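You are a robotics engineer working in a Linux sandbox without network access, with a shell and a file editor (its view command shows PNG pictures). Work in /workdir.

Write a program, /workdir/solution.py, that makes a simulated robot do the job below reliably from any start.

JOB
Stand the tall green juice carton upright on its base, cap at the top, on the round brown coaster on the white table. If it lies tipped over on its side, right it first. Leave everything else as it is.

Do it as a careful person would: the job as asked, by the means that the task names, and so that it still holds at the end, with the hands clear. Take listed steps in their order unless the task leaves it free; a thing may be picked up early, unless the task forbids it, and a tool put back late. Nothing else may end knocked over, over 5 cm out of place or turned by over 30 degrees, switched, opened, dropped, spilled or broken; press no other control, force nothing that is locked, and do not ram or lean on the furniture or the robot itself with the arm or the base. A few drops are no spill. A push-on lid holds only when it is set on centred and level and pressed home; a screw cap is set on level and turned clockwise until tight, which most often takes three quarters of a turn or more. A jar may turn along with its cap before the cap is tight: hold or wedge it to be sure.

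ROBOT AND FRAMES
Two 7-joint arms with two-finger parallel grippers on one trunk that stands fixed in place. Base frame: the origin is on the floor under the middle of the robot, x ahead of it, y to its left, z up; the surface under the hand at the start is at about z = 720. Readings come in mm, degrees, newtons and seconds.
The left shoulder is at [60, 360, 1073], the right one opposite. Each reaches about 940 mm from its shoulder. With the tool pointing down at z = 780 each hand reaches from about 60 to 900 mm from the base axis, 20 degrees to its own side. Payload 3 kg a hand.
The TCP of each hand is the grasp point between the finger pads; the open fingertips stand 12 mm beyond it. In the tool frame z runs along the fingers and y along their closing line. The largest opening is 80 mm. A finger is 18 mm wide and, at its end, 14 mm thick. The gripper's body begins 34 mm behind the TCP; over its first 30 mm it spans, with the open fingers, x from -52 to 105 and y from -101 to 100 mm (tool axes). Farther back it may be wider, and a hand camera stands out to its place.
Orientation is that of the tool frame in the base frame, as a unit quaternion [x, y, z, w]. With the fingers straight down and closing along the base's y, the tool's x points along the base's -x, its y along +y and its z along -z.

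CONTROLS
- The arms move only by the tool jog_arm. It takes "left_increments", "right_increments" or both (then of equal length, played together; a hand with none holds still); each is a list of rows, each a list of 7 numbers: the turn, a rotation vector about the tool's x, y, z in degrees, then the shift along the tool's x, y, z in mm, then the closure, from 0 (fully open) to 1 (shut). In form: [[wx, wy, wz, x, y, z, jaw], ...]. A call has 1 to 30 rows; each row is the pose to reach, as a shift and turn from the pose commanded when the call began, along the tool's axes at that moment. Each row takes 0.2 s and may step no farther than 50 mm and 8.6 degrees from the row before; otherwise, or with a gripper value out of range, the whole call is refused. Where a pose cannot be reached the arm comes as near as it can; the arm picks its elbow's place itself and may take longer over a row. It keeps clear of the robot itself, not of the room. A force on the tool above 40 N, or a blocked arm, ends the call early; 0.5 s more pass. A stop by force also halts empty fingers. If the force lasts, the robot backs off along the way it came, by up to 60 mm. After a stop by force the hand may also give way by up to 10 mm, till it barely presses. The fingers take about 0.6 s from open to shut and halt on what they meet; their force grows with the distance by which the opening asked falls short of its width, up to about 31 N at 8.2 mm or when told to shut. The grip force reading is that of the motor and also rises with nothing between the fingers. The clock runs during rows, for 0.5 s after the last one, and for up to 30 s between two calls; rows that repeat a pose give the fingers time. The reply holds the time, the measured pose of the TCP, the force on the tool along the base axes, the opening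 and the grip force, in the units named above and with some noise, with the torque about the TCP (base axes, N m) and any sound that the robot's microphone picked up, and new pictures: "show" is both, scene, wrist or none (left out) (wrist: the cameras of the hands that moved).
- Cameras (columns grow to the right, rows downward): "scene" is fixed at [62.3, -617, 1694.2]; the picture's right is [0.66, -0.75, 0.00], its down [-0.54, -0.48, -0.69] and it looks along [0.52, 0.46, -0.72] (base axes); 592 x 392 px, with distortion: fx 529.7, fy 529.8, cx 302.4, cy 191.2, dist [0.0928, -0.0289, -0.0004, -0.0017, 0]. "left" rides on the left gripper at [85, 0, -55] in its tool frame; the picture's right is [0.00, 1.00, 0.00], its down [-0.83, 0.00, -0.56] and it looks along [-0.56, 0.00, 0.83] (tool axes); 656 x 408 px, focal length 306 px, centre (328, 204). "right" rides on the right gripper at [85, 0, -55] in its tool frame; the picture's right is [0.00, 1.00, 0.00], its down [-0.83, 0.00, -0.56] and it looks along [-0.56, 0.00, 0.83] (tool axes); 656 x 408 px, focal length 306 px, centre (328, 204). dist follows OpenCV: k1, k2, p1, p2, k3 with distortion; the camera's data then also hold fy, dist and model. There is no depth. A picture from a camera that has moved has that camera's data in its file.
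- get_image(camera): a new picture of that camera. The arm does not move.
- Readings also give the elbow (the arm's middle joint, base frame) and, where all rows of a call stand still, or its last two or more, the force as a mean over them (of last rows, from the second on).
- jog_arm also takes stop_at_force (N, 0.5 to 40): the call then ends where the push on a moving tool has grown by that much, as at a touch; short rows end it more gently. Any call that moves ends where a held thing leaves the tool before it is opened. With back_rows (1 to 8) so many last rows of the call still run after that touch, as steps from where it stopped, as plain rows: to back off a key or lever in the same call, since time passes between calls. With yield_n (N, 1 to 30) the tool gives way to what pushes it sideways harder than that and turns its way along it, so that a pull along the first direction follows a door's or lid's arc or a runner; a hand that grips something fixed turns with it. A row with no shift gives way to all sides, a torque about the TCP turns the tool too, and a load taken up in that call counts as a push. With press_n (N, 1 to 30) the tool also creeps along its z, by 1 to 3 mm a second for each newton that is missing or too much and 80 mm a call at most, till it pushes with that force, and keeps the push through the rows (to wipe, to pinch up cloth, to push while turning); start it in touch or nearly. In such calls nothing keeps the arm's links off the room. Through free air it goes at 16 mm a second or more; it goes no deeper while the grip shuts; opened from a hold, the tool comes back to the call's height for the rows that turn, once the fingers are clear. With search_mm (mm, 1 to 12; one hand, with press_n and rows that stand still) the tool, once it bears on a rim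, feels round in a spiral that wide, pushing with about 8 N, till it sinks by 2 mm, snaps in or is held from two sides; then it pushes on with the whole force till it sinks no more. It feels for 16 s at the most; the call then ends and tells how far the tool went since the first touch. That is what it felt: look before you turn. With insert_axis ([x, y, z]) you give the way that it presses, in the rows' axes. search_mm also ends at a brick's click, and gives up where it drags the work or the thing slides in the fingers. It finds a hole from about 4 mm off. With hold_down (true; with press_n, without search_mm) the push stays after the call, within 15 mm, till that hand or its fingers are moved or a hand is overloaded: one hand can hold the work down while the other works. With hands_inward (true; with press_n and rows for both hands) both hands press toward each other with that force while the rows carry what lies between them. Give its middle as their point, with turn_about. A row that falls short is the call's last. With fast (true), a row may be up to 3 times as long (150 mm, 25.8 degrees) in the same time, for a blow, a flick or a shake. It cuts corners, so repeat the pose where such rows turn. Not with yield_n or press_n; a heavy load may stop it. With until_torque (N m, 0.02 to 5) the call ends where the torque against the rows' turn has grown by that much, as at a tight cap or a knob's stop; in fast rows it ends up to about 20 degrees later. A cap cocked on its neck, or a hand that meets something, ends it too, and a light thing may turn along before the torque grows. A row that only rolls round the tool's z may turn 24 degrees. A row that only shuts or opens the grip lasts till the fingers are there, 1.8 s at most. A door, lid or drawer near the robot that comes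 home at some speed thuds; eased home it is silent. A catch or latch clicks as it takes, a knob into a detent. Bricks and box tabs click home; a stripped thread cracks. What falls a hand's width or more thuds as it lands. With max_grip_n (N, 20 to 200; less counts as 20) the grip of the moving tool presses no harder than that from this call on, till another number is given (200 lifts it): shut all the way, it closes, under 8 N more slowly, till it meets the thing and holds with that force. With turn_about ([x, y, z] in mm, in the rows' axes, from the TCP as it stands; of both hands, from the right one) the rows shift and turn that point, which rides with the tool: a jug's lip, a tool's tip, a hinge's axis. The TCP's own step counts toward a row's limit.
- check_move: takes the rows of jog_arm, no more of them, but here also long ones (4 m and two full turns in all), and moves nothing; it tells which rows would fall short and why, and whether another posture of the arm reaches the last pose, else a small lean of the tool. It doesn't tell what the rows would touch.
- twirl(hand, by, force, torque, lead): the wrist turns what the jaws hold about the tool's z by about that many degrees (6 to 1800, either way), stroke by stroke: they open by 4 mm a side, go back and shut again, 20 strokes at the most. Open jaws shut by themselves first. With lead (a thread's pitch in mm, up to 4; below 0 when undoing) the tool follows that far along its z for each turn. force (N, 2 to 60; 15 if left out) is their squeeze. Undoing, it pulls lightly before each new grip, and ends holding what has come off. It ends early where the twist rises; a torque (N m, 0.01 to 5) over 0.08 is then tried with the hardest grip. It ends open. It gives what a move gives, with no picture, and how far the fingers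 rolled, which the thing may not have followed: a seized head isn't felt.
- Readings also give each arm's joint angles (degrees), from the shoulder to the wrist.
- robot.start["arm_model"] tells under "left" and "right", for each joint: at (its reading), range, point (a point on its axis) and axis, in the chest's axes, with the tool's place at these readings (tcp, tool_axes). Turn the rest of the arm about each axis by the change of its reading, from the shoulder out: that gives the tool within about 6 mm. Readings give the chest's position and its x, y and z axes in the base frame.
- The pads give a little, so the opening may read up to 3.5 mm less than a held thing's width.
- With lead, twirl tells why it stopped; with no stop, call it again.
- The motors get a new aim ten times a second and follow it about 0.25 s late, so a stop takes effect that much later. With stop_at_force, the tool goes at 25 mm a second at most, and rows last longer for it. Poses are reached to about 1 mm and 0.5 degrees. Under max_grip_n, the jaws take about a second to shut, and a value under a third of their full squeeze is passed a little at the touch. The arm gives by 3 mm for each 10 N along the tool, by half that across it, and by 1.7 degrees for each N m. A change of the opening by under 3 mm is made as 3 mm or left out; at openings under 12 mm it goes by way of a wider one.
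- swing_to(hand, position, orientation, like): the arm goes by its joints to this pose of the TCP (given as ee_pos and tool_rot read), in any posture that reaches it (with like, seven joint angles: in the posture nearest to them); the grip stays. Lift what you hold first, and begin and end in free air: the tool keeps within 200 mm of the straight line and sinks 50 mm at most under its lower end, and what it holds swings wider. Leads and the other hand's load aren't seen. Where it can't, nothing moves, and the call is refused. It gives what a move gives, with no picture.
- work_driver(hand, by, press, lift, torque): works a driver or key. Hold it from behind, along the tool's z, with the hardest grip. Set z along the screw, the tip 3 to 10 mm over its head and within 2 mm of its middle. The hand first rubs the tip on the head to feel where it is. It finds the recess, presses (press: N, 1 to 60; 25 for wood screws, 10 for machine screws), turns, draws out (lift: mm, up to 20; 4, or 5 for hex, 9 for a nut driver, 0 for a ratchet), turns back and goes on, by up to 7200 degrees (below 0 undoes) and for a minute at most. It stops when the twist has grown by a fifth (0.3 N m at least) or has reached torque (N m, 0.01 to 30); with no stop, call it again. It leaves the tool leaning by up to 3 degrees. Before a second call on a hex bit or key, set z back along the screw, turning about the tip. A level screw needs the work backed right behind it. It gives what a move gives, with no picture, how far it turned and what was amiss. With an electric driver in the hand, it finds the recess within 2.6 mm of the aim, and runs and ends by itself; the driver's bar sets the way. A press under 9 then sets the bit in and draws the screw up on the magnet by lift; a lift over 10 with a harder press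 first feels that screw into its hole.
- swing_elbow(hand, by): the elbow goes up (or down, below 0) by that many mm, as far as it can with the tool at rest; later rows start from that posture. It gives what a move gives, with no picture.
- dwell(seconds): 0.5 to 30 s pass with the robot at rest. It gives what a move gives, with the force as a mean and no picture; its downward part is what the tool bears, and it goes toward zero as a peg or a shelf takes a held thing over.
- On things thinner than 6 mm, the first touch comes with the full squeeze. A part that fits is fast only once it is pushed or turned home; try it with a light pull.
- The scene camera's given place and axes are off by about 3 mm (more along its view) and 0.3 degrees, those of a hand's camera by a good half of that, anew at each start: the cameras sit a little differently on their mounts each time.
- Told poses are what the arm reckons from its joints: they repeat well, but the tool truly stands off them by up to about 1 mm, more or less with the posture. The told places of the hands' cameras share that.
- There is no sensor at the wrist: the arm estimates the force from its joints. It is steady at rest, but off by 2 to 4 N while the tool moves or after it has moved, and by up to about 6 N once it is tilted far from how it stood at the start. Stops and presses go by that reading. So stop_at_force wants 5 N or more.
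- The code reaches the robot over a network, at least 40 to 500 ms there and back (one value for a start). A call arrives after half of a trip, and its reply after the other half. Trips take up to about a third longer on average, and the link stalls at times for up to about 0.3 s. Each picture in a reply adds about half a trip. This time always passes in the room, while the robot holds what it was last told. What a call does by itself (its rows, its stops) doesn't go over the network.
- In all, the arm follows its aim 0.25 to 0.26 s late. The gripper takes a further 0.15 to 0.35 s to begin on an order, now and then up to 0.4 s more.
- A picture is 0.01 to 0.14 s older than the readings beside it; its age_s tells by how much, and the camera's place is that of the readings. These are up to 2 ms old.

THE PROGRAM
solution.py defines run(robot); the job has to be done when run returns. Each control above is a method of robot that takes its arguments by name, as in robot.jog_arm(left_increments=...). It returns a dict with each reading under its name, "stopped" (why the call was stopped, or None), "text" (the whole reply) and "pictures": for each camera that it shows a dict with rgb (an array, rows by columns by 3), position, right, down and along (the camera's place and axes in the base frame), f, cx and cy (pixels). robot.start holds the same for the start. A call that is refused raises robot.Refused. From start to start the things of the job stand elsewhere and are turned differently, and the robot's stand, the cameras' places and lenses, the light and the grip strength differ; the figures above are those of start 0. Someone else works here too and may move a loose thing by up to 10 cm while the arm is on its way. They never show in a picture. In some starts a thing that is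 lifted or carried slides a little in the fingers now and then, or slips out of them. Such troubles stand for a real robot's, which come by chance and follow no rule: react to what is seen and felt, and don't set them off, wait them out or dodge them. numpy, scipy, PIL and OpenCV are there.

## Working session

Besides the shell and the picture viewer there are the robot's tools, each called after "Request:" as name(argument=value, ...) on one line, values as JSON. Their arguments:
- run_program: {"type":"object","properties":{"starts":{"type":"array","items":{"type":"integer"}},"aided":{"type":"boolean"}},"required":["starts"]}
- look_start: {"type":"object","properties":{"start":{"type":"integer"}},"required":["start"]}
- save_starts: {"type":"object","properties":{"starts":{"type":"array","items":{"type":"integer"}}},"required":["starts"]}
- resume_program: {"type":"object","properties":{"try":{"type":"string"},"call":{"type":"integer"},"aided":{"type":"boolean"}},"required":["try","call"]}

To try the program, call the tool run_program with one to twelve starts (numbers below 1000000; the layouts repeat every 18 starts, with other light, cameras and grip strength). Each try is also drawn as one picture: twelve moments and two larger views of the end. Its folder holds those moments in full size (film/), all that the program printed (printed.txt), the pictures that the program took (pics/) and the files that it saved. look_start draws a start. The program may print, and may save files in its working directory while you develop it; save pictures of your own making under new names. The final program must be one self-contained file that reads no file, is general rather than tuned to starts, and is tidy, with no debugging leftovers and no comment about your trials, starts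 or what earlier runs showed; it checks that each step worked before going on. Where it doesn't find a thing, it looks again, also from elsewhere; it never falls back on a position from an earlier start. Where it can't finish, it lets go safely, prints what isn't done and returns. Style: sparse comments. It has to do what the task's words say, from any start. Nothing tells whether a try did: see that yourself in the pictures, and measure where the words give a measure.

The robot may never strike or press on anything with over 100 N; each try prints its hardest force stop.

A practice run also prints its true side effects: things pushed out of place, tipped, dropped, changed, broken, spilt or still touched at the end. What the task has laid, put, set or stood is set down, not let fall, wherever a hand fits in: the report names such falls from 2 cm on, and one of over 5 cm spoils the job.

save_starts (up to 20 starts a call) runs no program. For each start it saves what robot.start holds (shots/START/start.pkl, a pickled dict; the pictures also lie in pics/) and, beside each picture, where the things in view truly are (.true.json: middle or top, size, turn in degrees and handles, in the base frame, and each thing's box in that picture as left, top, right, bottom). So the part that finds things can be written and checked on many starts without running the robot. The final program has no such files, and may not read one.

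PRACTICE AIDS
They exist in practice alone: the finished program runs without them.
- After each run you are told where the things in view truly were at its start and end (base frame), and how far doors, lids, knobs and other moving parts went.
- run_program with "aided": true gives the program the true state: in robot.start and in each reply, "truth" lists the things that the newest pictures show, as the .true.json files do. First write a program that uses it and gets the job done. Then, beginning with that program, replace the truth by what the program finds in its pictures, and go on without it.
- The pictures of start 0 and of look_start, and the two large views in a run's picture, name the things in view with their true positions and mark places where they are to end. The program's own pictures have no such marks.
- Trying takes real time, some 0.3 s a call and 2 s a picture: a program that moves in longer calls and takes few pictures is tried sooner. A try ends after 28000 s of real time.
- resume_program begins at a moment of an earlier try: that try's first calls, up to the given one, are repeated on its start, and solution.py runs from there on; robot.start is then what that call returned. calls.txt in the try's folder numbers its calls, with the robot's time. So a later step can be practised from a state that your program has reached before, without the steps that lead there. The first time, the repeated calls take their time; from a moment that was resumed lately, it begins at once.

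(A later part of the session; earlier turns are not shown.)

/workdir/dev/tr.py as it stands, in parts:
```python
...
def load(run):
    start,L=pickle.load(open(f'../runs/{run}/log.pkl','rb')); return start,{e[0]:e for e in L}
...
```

Request:
run_program(starts=[30,32,3,6,16,0,9,13], aided=true)

```text
start 30: the program ran to its end; ended at 118 s after 56 calls; force stops 0; side effects: none; picture: runs/010_start30/film.png
truly, at the start (base frame, mm): juice carton middle [760.0, -125.0, 754.0], turned 98.0 degrees; coaster middle [664.0, -114.0, 723.0], turned -143.0 degrees; tumbler middle [760.0, 65.0, 766.0], turned -90.0 degrees; near loop of the green cup middle [892.0, 131.0, 793.0], turned to 0.0 degrees (shut 0.0, open 160.0); lid middle [760.0, -240.0, 754.0], turned 98.0 degrees; straw bag middle [904.0, 282.0, 731.0]; green straw cup middle [934.0, 99.0, 772.0], turned -90.0 degrees; short bendy straw middle [770.0, -290.0, 723.0], turned 0.0 degrees; short bendy straw middle [770.0, -312.0, 723.0], turned 3.0 degrees; short bendy straw middle [770.0, -334.0, 723.0], turned 6.0 degrees
truly, at the end (base frame, mm): juice carton middle [619.0, -110.0, 842.0], turned -1.0 degrees; coaster middle [621.0, -112.0, 723.0], turned -136.0 degrees; lid middle [619.0, -110.0, 957.0], turned -1.0 degrees; tumbler middle [760.0, 65.0, 766.0], turned -90.0 degrees; short bendy straw middle [770.0, -290.0, 723.0], turned 0.0 degrees; near loop of the green cup middle [892.0, 131.0, 793.0], turned to 0.0 degrees (shut 0.0, open 160.0); short bendy straw middle [770.0, -312.0, 723.0], turned 3.0 degrees; short bendy straw middle [770.0, -334.0, 723.0], turned 6.0 degrees; green straw cup middle [934.0, 99.0, 772.0], turned -90.0 degrees; far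 loop of the green cup middle [960.0, 65.0, 793.0], turned to 0.0 degrees (shut 0.0, open 160.0)
truly, parts that move: near loop of the green cup turns from 0 (shut) to 160 (open) degrees: 0 at the start, 0 to 0 on the way, 0 at the end; far loop of the green cup turns from 0 (shut) to 160 (open) degrees: 0 at the start, 0 to 0 on the way, 0 at the end
The carton stands on the coaster.

start 32: the program ran to its end; ended at 129 s after 52 calls; force stops 0; side effects: none; picture: runs/010_start32/film.png
truly, at the start (base frame, mm): juice carton middle [760.0, -125.0, 754.0], turned 98.0 degrees; coaster middle [671.0, -180.0, 723.0], turned 93.0 degrees; lid middle [760.0, -240.0, 754.0], turned 98.0 degrees; short bendy straw middle [770.0, -334.0, 723.0], turned 6.0 degrees; short bendy straw middle [770.0, -312.0, 723.0], turned 3.0 degrees; short bendy straw middle [770.0, -290.0, 723.0], turned 0.0 degrees
truly, at the end (base frame, mm): juice carton middle [668.0, -183.0, 842.0], turned 45.0 degrees; coaster middle [671.0, -180.0, 723.0], turned 93.0 degrees; lid middle [668.0, -183.0, 957.0], turned 45.0 degrees; short bendy straw middle [770.0, -290.0, 723.0], turned 0.0 degrees; short bendy straw middle [770.0, -312.0, 723.0], turned 3.0 degrees; short bendy straw middle [770.0, -334.0, 723.0], turned 6.0 degrees; tumbler middle [760.0, 65.0, 766.0], turned -90.0 degrees; green straw cup middle [934.0, 99.0, 772.0], turned -90.0 degrees
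truly, parts that move: near loop of the green cup turns from 0 (shut) to 160 (open) degrees: 0 at the start, 0 to 0 on the way, 0 at the end; far loop of the green cup turns from 0 (shut) to 160 (open) degrees: 0 at the start, 0 to 0 on the way, 0 at the end
The carton stands on the coaster.

start 3: the program ran to its end; ended at 88 s after 38 calls; force stops 0; side effects: none; picture: runs/010_start3/film.png
truly, at the start (base frame, mm): juice carton middle [760.0, -125.0, 754.0], turned 98.0 degrees; coaster middle [641.0, -192.0, 723.0], turned 79.0 degrees; lid middle [760.0, -240.0, 754.0], turned 98.0 degrees; short bendy straw middle [770.0, -334.0, 723.0], turned 6.0 degrees; short bendy straw middle [770.0, -312.0, 723.0], turned 3.0 degrees; short bendy straw middle [770.0, -290.0, 723.0], turned 0.0 degrees
truly, at the end (base frame, mm): juice carton middle [641.0, -190.0, 842.0], turned -15.0 degrees; coaster middle [641.0, -192.0, 723.0], turned 79.0 degrees; lid middle [641.0, -190.0, 957.0], turned -15.0 degrees; tumbler middle [760.0, 65.0, 766.0], turned -90.0 degrees; short bendy straw middle [770.0, -290.0, 723.0], turned 0.0 degrees; short bendy straw middle [770.0, -312.0, 723.0], turned 3.0 degrees; near loop of the green cup middle [892.0, 131.0, 793.0], turned to 0.0 degrees (shut 0.0, open 160.0); short bendy straw middle [770.0, -334.0, 723.0], turned 6.0 degrees; far loop of the green cup middle [960.0, 65.0, 793.0], turned to 0.0 degrees (shut 0.0, open 160.0); green straw cup middle [934.0, 99.0, 772.0], turned -90.0 degrees
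truly, parts that move: near loop of the green cup turns from 0 (shut) to 160 (open) degrees: 0 at the start, 0 to 0 on the way, 0 at the end; far loop of the green cup turns from 0 (shut) to 160 (open) degrees: 0 at the start, 0 to 0 on the way, 0 at the end
The carton stands on the coaster.

start 6: the program ran to its end; ended at 96 s after 44 calls; force stops 0; side effects: none; picture: runs/010_start6/film.png
truly, at the start (base frame, mm): juice carton middle [760.0, -75.0, 754.0], turned 98.0 degrees; coaster middle [522.0, -102.0, 723.0], turned -102.0 degrees; tumbler middle [760.0, 115.0, 766.0], turned -90.0 degrees; near loop of the green cup middle [892.0, 181.0, 793.0], turned to 0.0 degrees (shut 0.0, open 160.0); lid middle [760.0, -189.0, 754.0], turned 98.0 degrees; short bendy straw middle [770.0, -284.0, 723.0], turned 6.0 degrees; short bendy straw middle [770.0, -262.0, 723.0], turned 3.0 degrees; short bendy straw middle [770.0, -240.0, 723.0], turned 0.0 degrees; green straw cup middle [934.0, 149.0, 772.0], turned -90.0 degrees; far loop of the green cup middle [960.0, 115.0, 793.0], turned to 0.0 degrees (shut 0.0, open 160.0); teaspoon middle [796.0, -420.0, 727.0], turned -10.0 degrees; straw bag middle [904.0, 332.0, 731.0]
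truly, at the end (base frame, mm): juice carton middle [520.0, -100.0, 842.0], turned 104.0 degrees; coaster middle [522.0, -102.0, 723.0], turned -102.0 degrees; lid middle [520.0, -100.0, 957.0], turned 104.0 degrees; short bendy straw middle [770.0, -240.0, 723.0], turned 0.0 degrees; short bendy straw middle [770.0, -262.0, 723.0], turned 3.0 degrees; short bendy straw middle [770.0, -284.0, 723.0], turned 6.0 degrees; teaspoon middle [796.0, -420.0, 727.0], turned -10.0 degrees; tumbler middle [760.0, 115.0, 766.0], turned -90.0 degrees; tumbler middle [926.0, -290.0, 766.0], turned -90.0 degrees
truly, parts that move: near loop of the green cup turns from 0 (shut) to 160 (open) degrees: 0 at the start, 0 to 0 on the way, 0 at the end; far loop of the green cup turns from 0 (shut) to 160 (open) degrees: 0 at the start, 0 to 0 on the way, 0 at the end
The carton stands on the coaster.

start 16: the program ran to its end; ended at 99 s after 46 calls; force stops 0; side effects: none; picture: runs/010_start16/film.png
truly, at the start (base frame, mm): juice carton middle [710.0, -75.0, 754.0], turned 98.0 degrees; coaster middle [491.0, -121.0, 723.0], turned -46.0 degrees; tumbler middle [710.0, 115.0, 766.0], turned -90.0 degrees; lid middle [710.0, -190.0, 754.0], turned 98.0 degrees; short bendy straw middle [720.0, -284.0, 723.0], turned 6.0 degrees; short bendy straw middle [720.0, -262.0, 723.0], turned 3.0 degrees; short bendy straw middle [720.0, -240.0, 723.0], turned 0.0 degrees; near loop of the green cup middle [842.0, 181.0, 793.0], turned to 0.0 degrees (shut 0.0, open 160.0); green straw cup middle [884.0, 149.0, 772.0], turned -90.0 degrees; far loop of the green cup middle [910.0, 115.0, 793.0], turned to 0.0 degrees (shut 0.0, open 160.0)
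truly, at the end (base frame, mm): juice carton middle [494.0, -120.0, 842.0], turned -121.0 degrees; coaster middle [491.0, -121.0, 723.0], turned -46.0 degrees; lid middle [494.0, -120.0, 957.0], turned -121.0 degrees; tumbler middle [710.0, 115.0, 766.0], turned -90.0 degrees; short bendy straw middle [720.0, -240.0, 723.0], turned 0.0 degrees; near loop of the green cup middle [842.0, 181.0, 793.0], turned to 0.0 degrees (shut 0.0, open 160.0); short bendy straw middle [720.0, -262.0, 723.0], turned 3.0 degrees; short bendy straw middle [720.0, -284.0, 723.0], turned 6.0 degrees; green straw cup middle [884.0, 149.0, 772.0], turned -90.0 degrees; far loop of the green cup middle [910.0, 115.0, 793.0], turned to 0.0 degrees (shut 0.0, open 160.0)
truly, parts that move: near loop of the green cup turns from 0 (shut) to 160 (open) degrees: 0 at the start, 0 to 0 on the way, 0 at the end; far loop of the green cup turns from 0 (shut) to 160 (open) degrees: 0 at the start, 0 to 0 on the way, 0 at the end
The carton stands on the coaster.

start 0: the program ran to its end; ended at 139 s after 54 calls; force stops 0; side effects: none; picture: runs/010_start0/film.png
truly, at the start (base frame, mm): juice carton middle [810.0, -75.0, 754.0], turned 98.0 degrees; coaster middle [602.0, 15.0, 723.0], turned 157.0 degrees; lid middle [810.0, -190.0, 754.0], turned 98.0 degrees; tumbler middle [810.0, 115.0, 766.0], turned -90.0 degrees; short bendy straw middle [820.0, -284.0, 723.0], turned 6.0 degrees; short bendy straw middle [820.0, -262.0, 723.0], turned 3.0 degrees; short bendy straw middle [820.0, -240.0, 723.0], turned 0.0 degrees
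truly, at the end (base frame, mm): juice carton middle [600.0, 16.0, 842.0], turned 105.0 degrees; coaster middle [602.0, 15.0, 723.0], turned 157.0 degrees; lid middle [600.0, 16.0, 957.0], turned 105.0 degrees; short bendy straw middle [820.0, -240.0, 723.0], turned 0.0 degrees; short bendy straw middle [820.0, -262.0, 723.0], turned 3.0 degrees; short bendy straw middle [820.0, -284.0, 723.0], turned 6.0 degrees; tumbler middle [810.0, 115.0, 766.0], turned -90.0 degrees
truly, parts that move: near loop of the green cup turns from 0 (shut) to 160 (open) degrees: 0 at the start, 0 to 0 on the way, 0 at the end; far loop of the green cup turns from 0 (shut) to 160 (open) degrees: 0 at the start, 0 to 0 on the way, 0 at the end
The carton stands on the coaster.

start 9: the program ran to its end; ended at 93 s after 44 calls; force stops 0; side effects: none; picture: runs/010_start9/film.png
truly, at the start (base frame, mm): juice carton middle [768.0, -184.0, 760.0], turned -161.0 degrees; coaster middle [723.0, -209.0, 724.0], turned -60.0 degrees; tumbler middle [760.0, 15.0, 766.0], turned -90.0 degrees; lid middle [768.0, -299.0, 763.0], turned -161.0 degrees; short bendy straw middle [770.0, -384.0, 723.0], turned 6.0 degrees; short bendy straw middle [770.0, -362.0, 723.0], turned 3.0 degrees; short bendy straw middle [770.0, -340.0, 723.0], turned 0.0 degrees
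truly, at the end (base frame, mm): juice carton middle [725.0, -206.0, 842.0], turned -45.0 degrees; coaster middle [723.0, -209.0, 723.0], turned -60.0 degrees; lid middle [725.0, -206.0, 957.0], turned -45.0 degrees; tumbler middle [760.0, 15.0, 766.0], turned -90.0 degrees; short bendy straw middle [770.0, -340.0, 723.0], turned 0.0 degrees; near loop of the green cup middle [892.0, 81.0, 793.0], turned to 0.0 degrees (shut 0.0, open 160.0); short bendy straw middle [770.0, -362.0, 723.0], turned 3.0 degrees; short bendy straw middle [770.0, -384.0, 723.0], turned 6.0 degrees; green straw cup middle [934.0, 49.0, 772.0], turned -90.0 degrees; far loop of the green cup middle [960.0, 15.0, 793.0], turned to 0.0 degrees (shut 0.0, open 160.0); straw bag middle [904.0, 232.0, 731.0]
truly, parts that move: near loop of the green cup turns from 0 (shut) to 160 (open) degrees: 0 at the start, 0 to 0 on the way, 0 at the end; far loop of the green cup turns from 0 (shut) to 160 (open) degrees: 0 at the start, 0 to 0 on the way, 0 at the end
The carton stands on the coaster.

start 13: the program ran to its end; ended at 163 s after 65 calls; force stops 0; side effects: none; picture: runs/010_start13/film.png
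truly, at the start (base frame, mm): juice carton middle [810.0, -75.0, 754.0], turned 98.0 degrees; coaster middle [622.0, -19.0, 723.0], turned 79.0 degrees; tumbler middle [810.0, 115.0, 766.0], turned -90.0 degrees; lid middle [810.0, -190.0, 754.0], turned 98.0 degrees; near loop of the green cup middle [942.0, 180.0, 793.0], turned to 0.0 degrees (shut 0.0, open 160.0)
truly, at the end (base frame, mm): juice carton middle [622.0, -17.0, 842.0], turned 90.0 degrees; coaster middle [622.0, -19.0, 723.0], turned 79.0 degrees; lid middle [622.0, -17.0, 957.0], turned 90.0 degrees; short bendy straw middle [820.0, -240.0, 723.0], turned 0.0 degrees; short bendy straw middle [820.0, -262.0, 723.0], turned 3.0 degrees; short bendy straw middle [820.0, -284.0, 723.0], turned 6.0 degrees; tumbler middle [810.0, 115.0, 766.0], turned -90.0 degrees
truly, parts that move: near loop of the green cup turns from 0 (shut) to 160 (open) degrees: 0 at the start, 0 to 0 on the way, 0 at the end
Setback: the carton has shifted in the fingers
The carton stands on the coaster.
```

```bash
cd /workdir && for s in 30 13; do echo == $s; cut -c1-175 runs/010_start$s/txt.txt | grep -v "^  #.*check" ; done
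```

```text
== 30
SURVEY [ 761.6 -121.   753.1] [  -2. -100.    1.] (90, 6) ERR [ 1.6 -1.5 -0.9] 1.2 true [ 760.  -119.5  754. ] [   0. -100.    0.] coaster [ 666. -116.] [664.0, -114.0, 723.0]
  #2 t19 l jog_a19 [ 630.   90. 1112.] q [ 12  11  13 100   3  66 -56] w 79.9 F [0.7, 1.4, 1.3] 
PLAN right d3.0 s11.0 lean0.0 cam 1.0 cost 5.7 [ 804.9 -146. ] head [-91. -91. -60. -28.  14.]
  #4 t24 r jog_a18 [ 759. -131.  896.] q [ 10  45  12  79 -11  57 -65] w 79.9 F [0.7, -1.2, -0.2] 
TRACK [ 760.7 -115.7  754.1] roll [-0. -0.] (60, 8) off [0.  1.2 0. ] ERR [0.7 3.8 0.1] 0.1 true [ 760.  -119.5  754. ] [   0. -100.    0.]
  #6 t29 r jog_a7 [ 761. -126.  811.] q [ 10  53  11  77 -12  51 -65] w 79.9 F [1.1, -1.2, -0.1] 
TRACK [ 760.  -115.7  753.8] roll [-0.  -0.2] (27, 0) off [0.  1.2 0. ] ERR [ 0.   3.8 -0.2] 0.2 true [ 760.  -119.5  754. ] [   0. -100.    0.]
  #8 t33 r jog_a11 [ 760. -126.  757.] q [ 10  60  11  74 -12  48 -66] w 79.9 F [-0.5, -1.1, 0.5] 
  #9 t34 r jog_a4 [ 760. -127.  756.] q [ 10  60  11  74 -12  48 -66] w 65.7 F [0.8, -0.7, 0.4] 
HOLD [ 760. -116.  -91.    0.   30.] d4.8 s10.2 lean-0.9 (28, 0) True [ 666. -110.] ERR [-0.1  3.3 -2.1] 1.4 true [ 760.  -119.5  754. ] [   0. -100.    0.]
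  #11 t37 r jog_a5 [ 760. -127.  786.] q [ 10  56  11  76 -12  50 -66] w 65.7 F [0.2, -0.2, -8.6] 
HOLD [ 760. -116.  -91.    0.   30.] d3.0 s10.6 lean-0.9 (29, 1) True [ 666. -110.] ERR [ 0.1  4.  -0.8] 0.8 true [ 760.  -120.5  784. ] [   0. -100.   -1.]
  #13 t41 r jog_a9 [ 804. -156.  787.] q [ 10  64  10  60 -12  57 -68] w 65.7 F [-0.5, 0.9, -8.9] 
HOLD [ 805. -146.  -91.    0.   30.] d7.3 s10.5 lean-0.7 (30, 6) True [ 666. -110.] ERR [ 0.2  3.5 -0.9] 0.6 true [ 804.1 -149.5  780.9] [  -2. -100.    2.]
  #15 t45 r jog_a9 [ 811. -155.  792.] q [  7  66  15  58 -16  58 -98] w 65.7 F [-0.8, 0.2, -8.9] 
HOLD [ 805. -146.  -60.    0.   30.] d7.8 s8.9 lean-0.8 (50, 1) True [ 664. -110.] ERR [-1.1  1.8 -1.8] 0.7 true [ 807.2 -149.3  786. ] [ 51. -86.   1.]
  #17 t49 r jog_a9 [ 808. -148.  846.] q [ 20  53   0  74 -39  48 -85] w 65.7 F [0.3, -0.6, -8.0] 
HOLD [ 805. -146.  -49.   30.   30.] d7.8 s8.9 lean-0.8 ('NONE', [(11, 3), (9, 4), (9, 29), (11, 3), (11, 2)]) False [ 666. -110.] ERR [-0.7  0.2 -3. ] 0.7 true [ 805.9 -145.4
  #19 t53 r jog_a8 [ 803. -145.  874.] q [ 38  50 -19  85 -71  42 -58] w 65.7 F [-0.6, -1.2, -7.9] 
HOLD [ 805. -146.  -39.   60.   30.] d7.8 s9.2 lean-0.3 (19, 1) True [ 666. -110.] ERR [ 0.7 -0.7 -2.6] 0.1 true [ 803.9 -145.3  865.2] [ 38. -31.  87.]
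  #21 t57 r jog_a9 [ 798. -141.  876.] q [ 54  59 -35  89 -98  51 -27] w 65.7 F [-2.8, 0.8, 8.3] 
HOLD [ 805. -146.  -28.   90.   30.] d7.8 s9.2 lean-0.3 ('NONE', [(8, 21), (8, 21), (16, 19), (10, 30), (8, 20)]) False [ 666. -112.] ERR [ 9.  -5.3 34.5] 4.1 true [ 795.7 -13
  #23 t60 r jog_a5 [ 754. -132.  873.] q [  61   55  -39  102 -119   50   -6] w 65.7 F [3.4, 2.6, 13.3] 
HOLD [ 759. -136.  -14.   90.   30.] d4.6 s43.5 lean7.6 (49, 13) True [ 666. -112.] ERR [ 2.6 -1.4 -2.5] 0.9 true [ 763.  -133.1  833.6] [-17.   2.  98.]
  #25 t64 r jog_a7 [ 706. -127.  896.] q [  64   41  -41  115 -143   41    2] w 65.9 F [4.2, -1.0, -1.3] 
HOLD [ 712. -126.   -0.   90.   30.] d21.9 s69.3 lean18.0 (59, 4) True [ 666. -110.] ERR [ 0.   1.5 -2.2] 1.3 true [ 737.9 -130.2  833.6] [-17.   3.  99.]
  !! MOVED coaster [664.0, -114.0, 723.0] [621.0, -112.0, 723.0]
  #27 t69 r jog_a7 [ 644. -121.  931.] q [ -16   23   39  129 -163   42  -24] w 65.0 F [1.0, -1.0, -6.5] 
HOLD [ 666. -116.   14.   90.   30.] d28.4 s95.4 lean14.7 (80, 9) True [ 624. -108.] ERR [ 1.8  0.2 -3.3] 0.3 true [ 664.7 -116.1  837.5] [  5.   2. 100.]
  #30 t76 l jog_a8 [ 660.   98. 1111.] q [ 10  17  14  90   2  71 -78] w 79.9 F [-1.6, 0.4, -1.8] 
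PLAN right d28.4 s95.4 lean14.7 cam 1.0 cost 7.6 [641.  -72.7] head [14. 14.  6. -1. -1.]
HOLD [ 666. -116.   14.   90.   30.] d26.4 s95.7 lean16.0 (63, 0) True [ 624. -110.] ERR [ 2.2  0.4 -2.9] 1.3 true [ 664.7 -116.1  837.5] [  5.   2. 100.]
  #33 t80 r jog_a7 [615. -80. 955.] q [ -13   18   42  132 -156   45  -26] w 65.0 F [0.8, -0.3, -9.1] 
HOLD [641. -73.  14.  90.  30.] d26.6 s95.5 lean14.4 (61, 1) True [ 624. -110.] ERR [ 1.8  0.3 -3.5] 1.1 true [636.8 -74.1 862.5] [  4.   2. 100.]
  #35 t83 r jog_a5 [615. -76. 956.] q [ -10   19   42  132 -147   52  -29] w 64.8 F [2.3, -1.5, -10.2] 
HOLD [641. -73.   6.  90.  30.] d30.7 s94.2 lean2.4 (78, 8) True [ 622. -110.] ERR [ 1.7 -0.6 -3.7] 0.6 true [623.9 -74.1 861.6] [19.  2. 98.]
  #37 t87 r jog_a7 [610. -72. 955.] q [  -6   25   43  134 -144   75  -29] w 64.8 F [2.7, -0.9, -9.6] 
HOLD [641. -73.  -1.  90.  30.] d32.9 s92.3 lean-9.5 (78, 13) True [ 622. -110.] ERR [ 1.4 -0.4 -3.6] 0.9 true [621.9 -72.  861.6] [19.  0. 98.]
  #39 t90 r jog_a7 [ 591. -107.  953.] q [  -3   26   38  142 -151   93  -23] w 64.8 F [3.4, -0.1, -8.5] 
HOLD [ 624. -108.   -1.   90.   30.] d34.0 s90.7 lean-19.4 (75, 13) True [ 622. -110.] ERR [ 2.5 -0.4 -3.2] 0.4 true [ 606.1 -107.   861.6] [17.  0. 99.]
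  #41 t94 r jog_a9 [ 588. -110.  941.] q [   8   32   28  140 -154  107  -19] w 64.7 F [1.4, -1.0, -9.9] 
HOLD [ 622. -110.   -1.   90.   20.] d36.3 s96.4 lean-30.6 (61, 10) True [ 622. -110.] ERR [ 1.5 -0.7 -2.5] 0.8 true [ 603.  -109.   842.6] [18. -1. 98.]
  #43 t97 r jog_a6 [ 586. -109.  947.] q [  20   36   16  137 -153  119  -14] w 64.7 F [2.3, -0.7, -10.6] 
HOLD [ 622. -110.   -1.   90.   20.] d36.5 s94.7 lean-40.7 (54, 11) True [ 622. -110.] ERR [ 2.2 -0.7 -3.1] 0.7 true [ 603.1 -109.   850.6] [17. -1. 99.]
  #45 t100 r jog_a6 [ 585. -110.  945.] q [  33   42    4  132 -147  128   -8] w 64.8 F [2.4, 0.8, -10.6] 
HOLD [ 622. -110.   -1.   90.   20.] d31.6 s95.3 lean-39.3 (39, 1) True [ 622. -110.] ERR [-0.1 -0.6 -3.1] 0.9 true [ 620.1 -109.   854.5] [ -2.  -1. 100.]
  #47 t102 r jog_a1 [ 591. -110.  946.] q [  33   42    4  132 -147  126   -8] w 65.0 F [1.8, 1.8, -11.0] 
HOLD [ 622. -110.   -1.   90.   20.] d31.8 s95.5 lean-39.3 (39, 1) True [ 622. -110.] ERR [ 0.6 -0.6 -2.8] 1.2 true [ 621.9 -110.   853.5] [  2.   0. 100.]
  #49 t108 r jog_a30 [ 590. -109.  930.] q [  34   45    4  130 -147  127   -7] w 64.8 F [2.3, 0.9, -9.6] stopped in row 20 (right hand): the force on the tool changed by as m
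  #50 t109 r jog_a1 [ 590. -110.  930.] q [  33   45    4  130 -147  127   -7] w 64.7 F [1.0, 1.4, -6.8] 
  #51 t110 r jog_a1 [ 590. -110.  930.] q [  33   45    4  130 -147  127   -7] w 65.0 F [0.7, -0.1, -1.2] 
HOLD [ 622. -110.   -1.   90.   20.] d32.0 s95.6 lean-39.4 (39, 1) True [ 624. -110.] ERR [ 0.1 -0.4 -3. ] 1.0 true [ 621.9 -110.   837.5] [  2.   0. 100.]
  #53 t114 r jog_a4 [ 590. -109.  930.] q [  34   44    4  130 -147  126   -7] w 79.9 F [2.1, 0.9, -0.8] 
  #54 t116 r jog_a8 [ 554. -109.  899.] q [  35   49    6  132 -143  132   -5] w 79.9 F [3.6, 0.8, -1.9] stopped in row 6 (right hand): the arm was blocked; the commanded pose
  #55 t117 r jog_a2 [ 484. -106.  906.] q [  36   47   12  140 -136  139   -3] w 79.9 F [2.5, 0.0, -1.3] 
SURVEY [ 618.6 -110.9  835. ] [ -1.  -0. 100.] (102, 7) ERR [-0.4 -0.9 -1.5] 0.5 true [ 619.  -110.   836.5] [  0.   0. 100.] coaster [ 624. -108.] [621.0, -112.0, 723.0]
== 13
SURVEY [809.  -70.1 753.2] [  -0. -100.    0.] (99, 4) ERR [-1.  -0.6 -0.8] 0.2 true [810.  -69.5 754. ] [   0. -100.    0.] coaster [620. -18.] [622.0, -19.0, 723.0]
  #2 t20 l jog_a18 [ 584.  188. 1111.] q [ 12  -3   5 116   7  63 -67] w 80.0 F [1.4, 0.6, 0.7] 
PLAN right d4.0 s11.0 lean10.0 cam -1.0 cost 5.6 [759.  -70.1] head [-90. -90. 105. 105. 105.]
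  #4 t24 r jog_a18 [809. -81. 898.] q [ 18  59   2  53   9  66 105] w 80.0 F [-0.5, -1.0, 0.0] 
TRACK [809.6 -67.6 754.1] roll [ 0. -0.] (78, 5) off [0.  0.5 0. ] ERR [-0.4  1.9  0.1] 0.0 true [810.  -69.5 754. ] [   0. -100.    0.]
  #6 t29 r jog_a7 [810. -79. 813.] q [ 18  67   2  51   9  59 104] w 80.0 F [2.7, -0.9, 0.9] 
TRACK [810.2 -67.6 754.2] roll [ 0.  -0.2] (26, 0) off [0.  0.5 0. ] ERR [0.2 1.9 0.2] 0.2 true [810.  -69.5 754. ] [   0. -100.    0.]
  #8 t34 r jog_a11 [810. -79. 758.] q [ 18  75   2  45   9  57 103] w 80.0 F [1.2, -1.6, -0.1] 
  #9 t36 r jog_a4 [810. -79. 759.] q [ 18  75   2  45   9  58 103] w 66.3 F [1.2, -1.8, 2.2] 
HOLD [810. -68. -90.   0.  30.] d7.3 s9.5 lean9.3 (31, 5) True [622. -16.] ERR [-0.   0.4 -2.5] 0.9 true [810.  -69.5 754. ] [   0. -100.    0.]
  #11 t40 r jog_a5 [810. -78. 788.] q [ 18  70   2  48  10  58 104] w 66.3 F [0.0, -1.3, -9.9] 
HOLD [810. -68. -90.   0.  30.] d5.3 s10.1 lean9.2 (34, 2) True [622. -18.] ERR [-0.3  1.1 -0.6] 0.9 true [811.  -69.5 783. ] [   0. -100.    0.]
  #13 t43 r jog_a5 [759. -80. 790.] q [ 20  56   1  74  10  47 103] w 66.3 F [0.7, -1.2, -8.9] 
HOLD [759. -70. -90.   0.  30.] d5.2 s10.0 lean9.6 (32, 2) True [622. -18.] ERR [-0.3  0.5 -0.7] 0.5 true [759.  -70.5 784.9] [   0. -100.    2.]
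  #15 t48 r jog_a17 [768. -75. 789.] q [15 68 10 51 -3 68 46] w 66.3 F [1.1, -0.1, -8.7] 
HOLD [759. -70. -25.   0.  30.] d5.2 s8.1 lean9.5 (32, 6) True [622. -16.] ERR [ 0.9 -0.6 -0.8] 0.1 true [760.  -70.6 785. ] [ 90. -43.   0.]
  #17 t54 r jog_a17 [766. -65. 789.] q [ 18  73  13  41 -16  76 -12] w 66.3 F [2.4, -0.4, -9.2] 
HOLD [759. -70.  40.   0.  30.] d12.4 s7.1 lean8.2 (54, 10) True [622. -16.] ERR [ 1.7  1.1 -1.5] 1.3 true [757.8 -70.5 778. ] [77. 64.  0.]
  #19 t60 r jog_a17 [756. -63. 797.] q [ 11  62  22  65 -32  60 -66] w 66.3 F [2.9, -1.5, -8.2] 
HOLD [759. -70. 105.   0.  30.] d15.0 s6.4 lean8.9 (29, 1) True [620. -18.] ERR [-0.5  2.1 -0.6] 0.8 true [758.4 -71.3 782.9] [-25.  97.   3.]
  #21 t63 r jog_a4 [756. -63. 797.] q [ 11  62  22  65 -32  60 -66] w 66.3 F [2.8, -1.9, -8.6] 
  #22 t70 r jog_a30 [757. -64. 769.] q [ 12  65  21  63 -32  58 -66] w 66.3 F [0.4, -0.3, -6.2] 
  #23 t71 r jog_a9 [756. -64. 769.] q [ 12  65  21  63 -32  58 -66] w 66.3 F [2.2, -0.1, -8.9] stopped in row 6 (right hand): the force on the tool changed by as much as was a
  #24 t72 r jog_a1 [756. -64. 769.] q [ 12  65  21  64 -32  58 -66] w 66.3 F [2.9, -1.5, -7.8] 
  #25 t73 r jog_a1 [756. -64. 769.] q [ 12  65  21  64 -32  58 -66] w 66.3 F [1.8, -0.9, -5.6] 
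  #26 t74 r jog_a1 [756. -64. 769.] q [ 12  65  21  64 -32  58 -66] w 66.3 F [1.5, -0.7, -3.2] 
  #27 t75 r jog_a1 [756. -64. 769.] q [ 12  65  21  64 -32  58 -66] w 66.3 F [2.1, -0.6, -2.3] 
  #28 t78 r jog_a4 [756. -64. 769.] q [ 12  65  21  64 -32  58 -66] w 80.0 F [1.5, -0.8, -1.9] 
  #29 t80 r jog_a8 [752. -50. 860.] q [ 12  56  22  66 -30  65 -66] w 80.0 F [2.0, -0.7, -0.7] 
  #30 t81 r jog_a3 [750. -45. 962.] q [ 12  50  24  63 -27  74 -68] w 80.0 F [2.4, -2.6, -0.3] 
  #31 t83 r jog_a4 [750. -45. 963.] q [ 12  50  24  63 -27  74 -68] w 80.0 F [2.4, -2.8, 0.2] 
  #32 t88 r jog_a24 [ 503. -240. 1089.] q [ -6 -17  19 134   6  63  10] w 80.0 F [1.7, -2.7, 0.6] 
SURVEY [758.3 -70.2 753.6] [-26.  97.  -0.] (107, 7) ERR [ 0.9  2.1 -0.4] 0.5 true [757.4 -72.3 754. ] [-25.  97.   0.] coaster [622. -18.] [622.0, -19.0, 723.0]
PLAN right d4.0 s11.0 lean10.0 cam -1.0 cost 3.8 [715.  -45.2] head [105. 105. 105.  90.  90.]
  #35 t106 r jog_a18 [755. -60. 897.] q [ 12  53  23  65 -30  69 -67] w 80.0 F [2.8, 0.0, -0.6] 
TRACK [757.8 -71.  754.1] roll [0.  0.1] (58, 0) off [ 0.   0.5 -2.4] ERR [0.4 1.3 0.1] 0.2 true [757.4 -72.3 754. ] [-25.  97.   0.]
  #37 t111 r jog_a7 [755. -60. 813.] q [ 13  61  20  65 -32  62 -65] w 80.0 F [2.6, -1.9, 1.0] 
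TRACK [757.7 -71.  754.5] roll [-0.   0.2] (26, 0) off [ 0.   0.5 -2.4] ERR [0.4 1.3 0.5] 0.4 true [757.4 -72.3 754. ] [-25.  97.   0.]
  #39 t115 r jog_a11 [755. -61. 758.] q [ 14  67  19  62 -32  59 -65] w 80.0 F [2.6, -0.5, 0.0] 
  #40 t117 r jog_a4 [755. -60. 759.] q [ 14  67  19  62 -32  59 -65] w 66.3 F [2.7, -0.7, 0.0] 
HOLD [758. -71. 105.   0.  30.] d5.4 s10.1 lean8.8 (26, 2) True [622. -18.] ERR [-0.8  1.9 -0.6] 1.2 true [758.4 -72.3 754. ] [-26.  97.   0.]
  #42 t121 r jog_a5 [754. -60. 788.] q [ 13  63  20  64 -32  60 -65] w 66.3 F [2.1, -0.9, -9.8] 
HOLD [758. -71. 105.   0.  30.] d4.4 s9.3 lean8.9 (26, 2) True [620. -18.] ERR [-0.6  2.8  0.2] 0.8 true [757.4 -72.3 784. ] [-25.  97.  -1.]
  #44 t124 r jog_a5 [713. -36. 788.] q [ 12  58  22  76 -34  56 -60] w 66.3 F [2.1, -0.9, -9.2] 
HOLD [715. -45. 105.   0.  30.] d4.3 s9.9 lean8.3 (29, 1) True [620. -16.] ERR [-0.   2.4  0. ] 1.0 true [715.4 -48.3 784. ] [-25.  97.   1.]
  #46 t128 r jog_a8 [714. -39. 844.] q [ -9  55  40  86 -15  45 -74] w 66.3 F [0.4, -2.0, -8.5] 
HOLD [715. -45. 100.  30.  30.] d5.8 s10.7 lean11.0 (24, 1) True [622. -16.] ERR [-0.5  1.7 -0.6] 0.7 true [715.8 -46.5 834. ] [-15.  82.  55.]
  #48 t132 r jog_a9 [714. -45. 875.] q [-27  64  58  93  -1  37 -88] w 66.3 F [2.2, -2.3, -8.8] 
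HOLD [715. -45.  95.  60.  30.] d4.5 s13.3 lean11.8 (31, 19) True [622. -16.] ERR [-0.4 -1.  -0.2] 0.9 true [715.2 -46.6 861.2] [-4. 47. 88.]
  #50 t136 r jog_a9 [715. -49. 876.] q [ -39   87   71   95    8   34 -106] w 66.3 F [-0.3, 0.6, -5.8] 
HOLD [715. -45.  90.  90.  30.] d4.4 s15.2 lean12.1 (40, 9) True [622. -16.] ERR [ 0.4 -0.2 -2.7] 0.6 true [715.  -45.  862.5] [  1.  -1. 100.]
  #52 t139 r jog_a5 [668. -37. 876.] q [ -43   86   72  106    8   27 -107] w 66.3 F [1.9, 0.3, -7.9] 
HOLD [669. -32.  90.  90.  30.] d4.8 s15.1 lean12.0 (43, 2) True [622. -18.] ERR [-0.1  0.4 -2.4] 0.1 true [668.  -32.  863.5] [  0.   0. 100.]
  #54 t142 r jog_a4 [622. -23. 876.] q [ -46   86   72  116    8   21 -108] w 66.3 F [1.4, 0.6, -6.4] 
HOLD [622. -18.  90.  90.  30.] d4.5 s15.0 lean12.1 (45, 8) True [622. -18.] ERR [-0.2 -0.4 -2.3] 0.4 true [622.  -18.  863.5] [  0.  -1. 100.]
  #56 t145 r jog_a5 [622. -22. 865.] q [ -46   88   72  115    8   20 -109] w 66.3 F [1.3, -0.6, -6.7] 
HOLD [622. -18.  90.  90.  20.] d4.6 s14.8 lean12.1 (44, 9) True [622. -18.] ERR [ 0.2 -0.4 -1.5] 0.4 true [622.  -17.  852.5] [  0.  -1. 100.]
  #58 t152 r jog_a30 [622. -21. 850.] q [ -45   89   71  114    7   20 -110] w 66.3 F [2.0, 1.2, -2.1] stopped in row 20 (right hand): the force on the tool changed by as much
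  #59 t152 r jog_a1 [622. -21. 850.] q [ -45   89   71  114    7   20 -110] w 66.3 F [2.3, 1.2, -2.6] 
  #60 t153 r jog_a1 [622. -22. 850.] q [ -45   89   71  114    7   20 -110] w 66.3 F [2.6, 1.2, 0.0] 
HOLD [622. -18.  90.  90.  20.] d4.5 s14.4 lean11.7 (42, 11) True [622. -18.] ERR [ 0.3 -0.3 -2.3] 0.4 true [622.  -17.  837.5] [  0.   0. 100.]
  #62 t158 r jog_a4 [622. -22. 850.] q [ -45   89   71  114    7   20 -110] w 80.0 F [1.5, 0.2, 2.4] 
  #63 t160 r jog_a8 [ 622. -115.  868.] q [ -58   84   70  119    6   28 -109] w 80.0 F [1.2, 0.5, 1.0] 
  #64 t161 r jog_a3 [ 623. -154.  938.] q [ -65   78   76  123    8   33 -104] w 80.0 F [0.4, -0.4, 1.1] 
SURVEY [623.7 -20.8 834.7] [ -0.   1. 100.] (87, 17) ERR [ 1.7 -3.8 -1.8] 0.6 true [622.  -17.  836.5] [  0.   0. 100.] coaster [622. -18.] [622.0, -19.0, 723.0]
```

View /workdir/runs/010_start13/film.png

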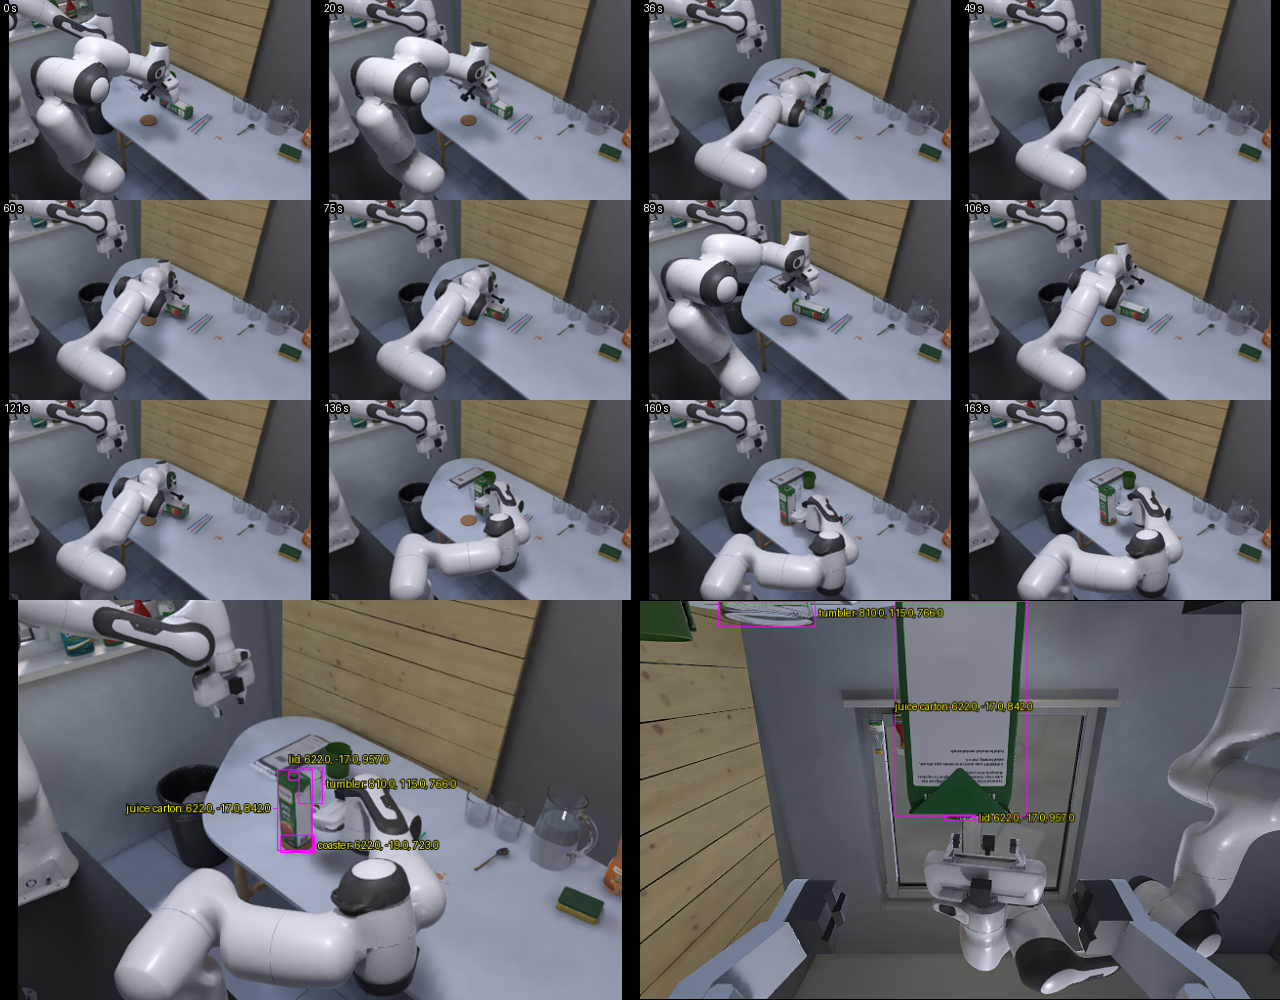

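```bash
cd /workdir/dev && cat tr.py sub.py t1.py; cat > tf.py <<'EOF'
import pickle, glob, numpy as np
rows=[]
for f in sorted(glob.glob('/workdir/runs/0[01][07890]_start*/log.pkl')):
    try: start, log = pickle.load(open(f,'rb'))
    except Exception as e: print(f, e); continue
    for e in log:
        r, th = e[1], e[3]
        if 'juice carton' not in th or 'lid' not in th: continue
        c=np.array(th['juice carton']['centre']); a=np.array(th['lid']['centre'])-c; a=a/np.linalg.norm(a); c=c-5.5*a
        low=c[2]-111*abs(a[2])-33*np.sqrt(1-a[2]**2)-720
        for s in ('left','right'):
            if 58<r[s+'_gripper_width']<72: rows.append((low, r[s+'_wrist_force'][2], np.degrees(np.arcsin(a[2]))))
rows=np.array(rows)
for name,m in (('air flat',(rows[:,0]>12)&(rows[:,2]<20)),('air mid',(rows[:,0]>12)&(rows[:,2]>20)&(rows[:,2]<75)),('air up',(rows[:,0]>12)&(rows[:,2]>75)),('down',rows[:,0]<7.5)):
    print(name, m.sum(), np.percentile(rows[m,1],[0,2,10,50,90,98,100]).round(1))
EOF
python3 tf.py
```

```text
from tv import *
def load(run):
    start,L=pickle.load(open(f'../runs/{run}/log.pkl','rb')); return start,{e[0]:e for e in L}
def views_of(start,e):
    r=e[1]; V=mkviews(start,r)
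    for s,o in zip(('left','right'),e[4]): V[s].origin+=Rotation.from_quat(r[s+'_tool_rot']).as_matrix()@(o if np.ndim(o) else [0,o,0])
    return V
def truth(e):
    th=e[3]; c=np.array(th['juice carton']['centre']); a=unit(np.array(th['lid']['centre'])-c); return c-5.5*a,a
if __name__=='__main__':
    ims=[]
    for a in sys.argv[1:]:
        run,n,*cams=a.split(':'); start,L=load(run); n=min(L,key=lambda k:abs(k-int(n))); V=views_of(start,L[n])
        print(run,n,list(L))
        ims+=[draw(V[c],None) for c in cams or V]
    while len(ims)%3: ims.append(ims[0]*0)
    save([ims[i:i+3] for i in range(0,len(ims),3)])
def sub(f,*pairs):
    s=open(f).read()
    for a,b in pairs:
        if isinstance(a,tuple): a=s[s.index(a[0]):s.index(a[1]) if a[1] else None]
        assert a in s,a
        s=s.replace(a,b)
    open(f,'w').write(s)
from tr import *
run,n0=sys.argv[1],int(sys.argv[2]); start,L=load(run); ks=[k for k in L if k>=n0][:int(sys.argv[3])]; rows=[]; pose=None
for k in ks:
    V=views_of(start,L[k]); vs=list(V.values())
    if 'scene' in V: pose=find_carton(vs); print(k,'survey',pose.p); pose=free_sides(pose)[0]; continue
    f=fit_carton(vs,pose,LYING); print(k,f[1:],f.pose.p-truth(L[k])[0],f.pose.gap(pose),f.pose.R[:2,0]*57.3,[[int((m[3]==x).sum()) for x in (1,.5,0)] for m in [match_outline(v,f.pose,4) for v in vs]]); pose=f.pose
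    rows.append([draw(v,pose) for v in vs])
save(rows)
air flat 162 [-11.1 -10.8 -10.2  -9.1  -7.7  -6.6  -5.7]
air mid 48 [-11.9 -11.7 -11.2  -9.4  -7.4  -6.8  -6.4]
air up 111 [-12.9 -12.6 -11.5  -9.4  -6.7  -5.3  -4.1]
down 80 [-10.4  -9.7  -8.1   0.2   2.9   5.5  12.4]
```

```bash
cd /workdir/dev && python3 tr.py 010_start30:18 010_start30:22 010_start30:24 | cut -c1-100; cat tv.py | head -40
```

```text
010_start30 18 [1, 5, 7, 10, 12, 14, 16, 18, 20, 22, 24, 26, 28, 29, 32, 34, 36, 38, 40, 42, 44, 46,
010_start30 22 [1, 5, 7, 10, 12, 14, 16, 18, 20, 22, 24, 26, 28, 29, 32, 34, 36, 38, 40, 42, 44, 46,
010_start30 24 [1, 5, 7, 10, 12, 14, 16, 18, 20, 22, 24, 26, 28, 29, 32, 34, 36, 38, 40, 42, 44, 46,
import pickle,glob,json,sys,time
src=''.join(open(f).read() for f in sorted(glob.glob('p[1-4]_*.py')))
exec(src)
np.set_printoptions(suppress=True,precision=1,linewidth=200)
def mkviews(start,r,worker=None):
    sp={s:Kinematics(start,s).spheres(np.array([r[s+'_joint angles']]),r[s+'_gripper_width'])[0] for s in('left','right')}
    V={}
    for n,p in r['pictures'].items():
        S=np.vstack([sp[s][:8] if s==n else sp[s] for s in sp])
        V[n]=View(p,white_of(start['pictures'][n]['rgb']),S,7. if n=='scene' else 1.5)
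    return V
def draw(v,pose,k=None):
    im=np.clip((np.exp(v.colour)-6)*1.3,0,255).astype(np.uint8)
    im[v.blocked<1e4]//=2
    if pose is not None:
        P,o,off,su=match_outline(v,pose,4)
        for u,f,q in zip(v.project(P)[0],off,su): cv2.circle(im,tuple(int(x) for x in u.round()),1,(255,0,0) if abs(f)>2.5 or q==0 else (0,255,255) if q==1 else (255,255,0),-1)
        u=v.project((pose.p+125*pose.R[:,2]))[0]; cv2.circle(im,tuple(int(x) for x in u.round()),4,(255,255,0),1)
    if k is not None:
        for u in v.project(k+np.array([bearing(a)*50 for a in range(0,360,15)]))[0]: cv2.circle(im,tuple(int(x) for x in u.round()),1,(255,0,255),-1)
    return cv2.resize(im,(656,408))
def maps(v): return cv2.resize((np.dstack([np.maximum(v.red,v.brown*.6),np.maximum(v.green,v.brown*.4),v.blocked<1e4])*[255,255,90]).astype(np.uint8),(656,408))
def save(rows,f='/tmp/a.png'): cv2.imwrite(f,np.vstack([np.hstack(r) for r in rows])[...,::-1])
def err(pose,c,lid):
    if pose is None: return 'NONE'
    a=unit(np.array(lid)-c); e=pose.p+5.5*pose.R[:,2]-c
    n=max([s*pose.R[:,i] for i in(0,1) for s in(1,-1)],key=lambda v:v[2])
    return f'{e} ang {np.degrees(np.arccos(np.clip(a@pose.R[:,2],-1,1))):.1f} roll {np.degrees(np.arctan2(np.cross(n,a)[2],n[2])) if abs(a[2])<.5 else 0:.1f}'
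if __name__=='__main__':
    rows=[]
    for s in sorted(int(x.split('/')[-1]) for x in glob.glob('../shots/*')):
        d=pickle.load(open(f'../shots/{s}/start.pkl','rb'))
        th={t['name']:t for cam in ('scene','left','right') for t in json.load(open(f'../shots/{s}/pics/000_{cam}.true.json'))['things']}
        t=time.time(); V=mkviews(d,d); vs=list(V.values())
        pose=find_carton(vs); k=find_coaster(vs,pose); t=time.time()-t
        f=pose and fit_carton(vs,pose,LYING)
        c=np.array(th['juice carton']['centre'])
        print(s,err(pose,c,th['lid']['centre'] if 'lid' in th else c+[0,-115,0]),f and f[1:],f and round(cap_evidence(vs,f.pose),1),'coaster',None if k is None else (k-th['coaster']['centre'])[:2],'%.1fs'%t)
        if str(s) in sys.argv[1:]: rows+=[[draw(v,pose,k) for v in vs],[maps(v) for v in vs]]
    if rows: save(rows)
```

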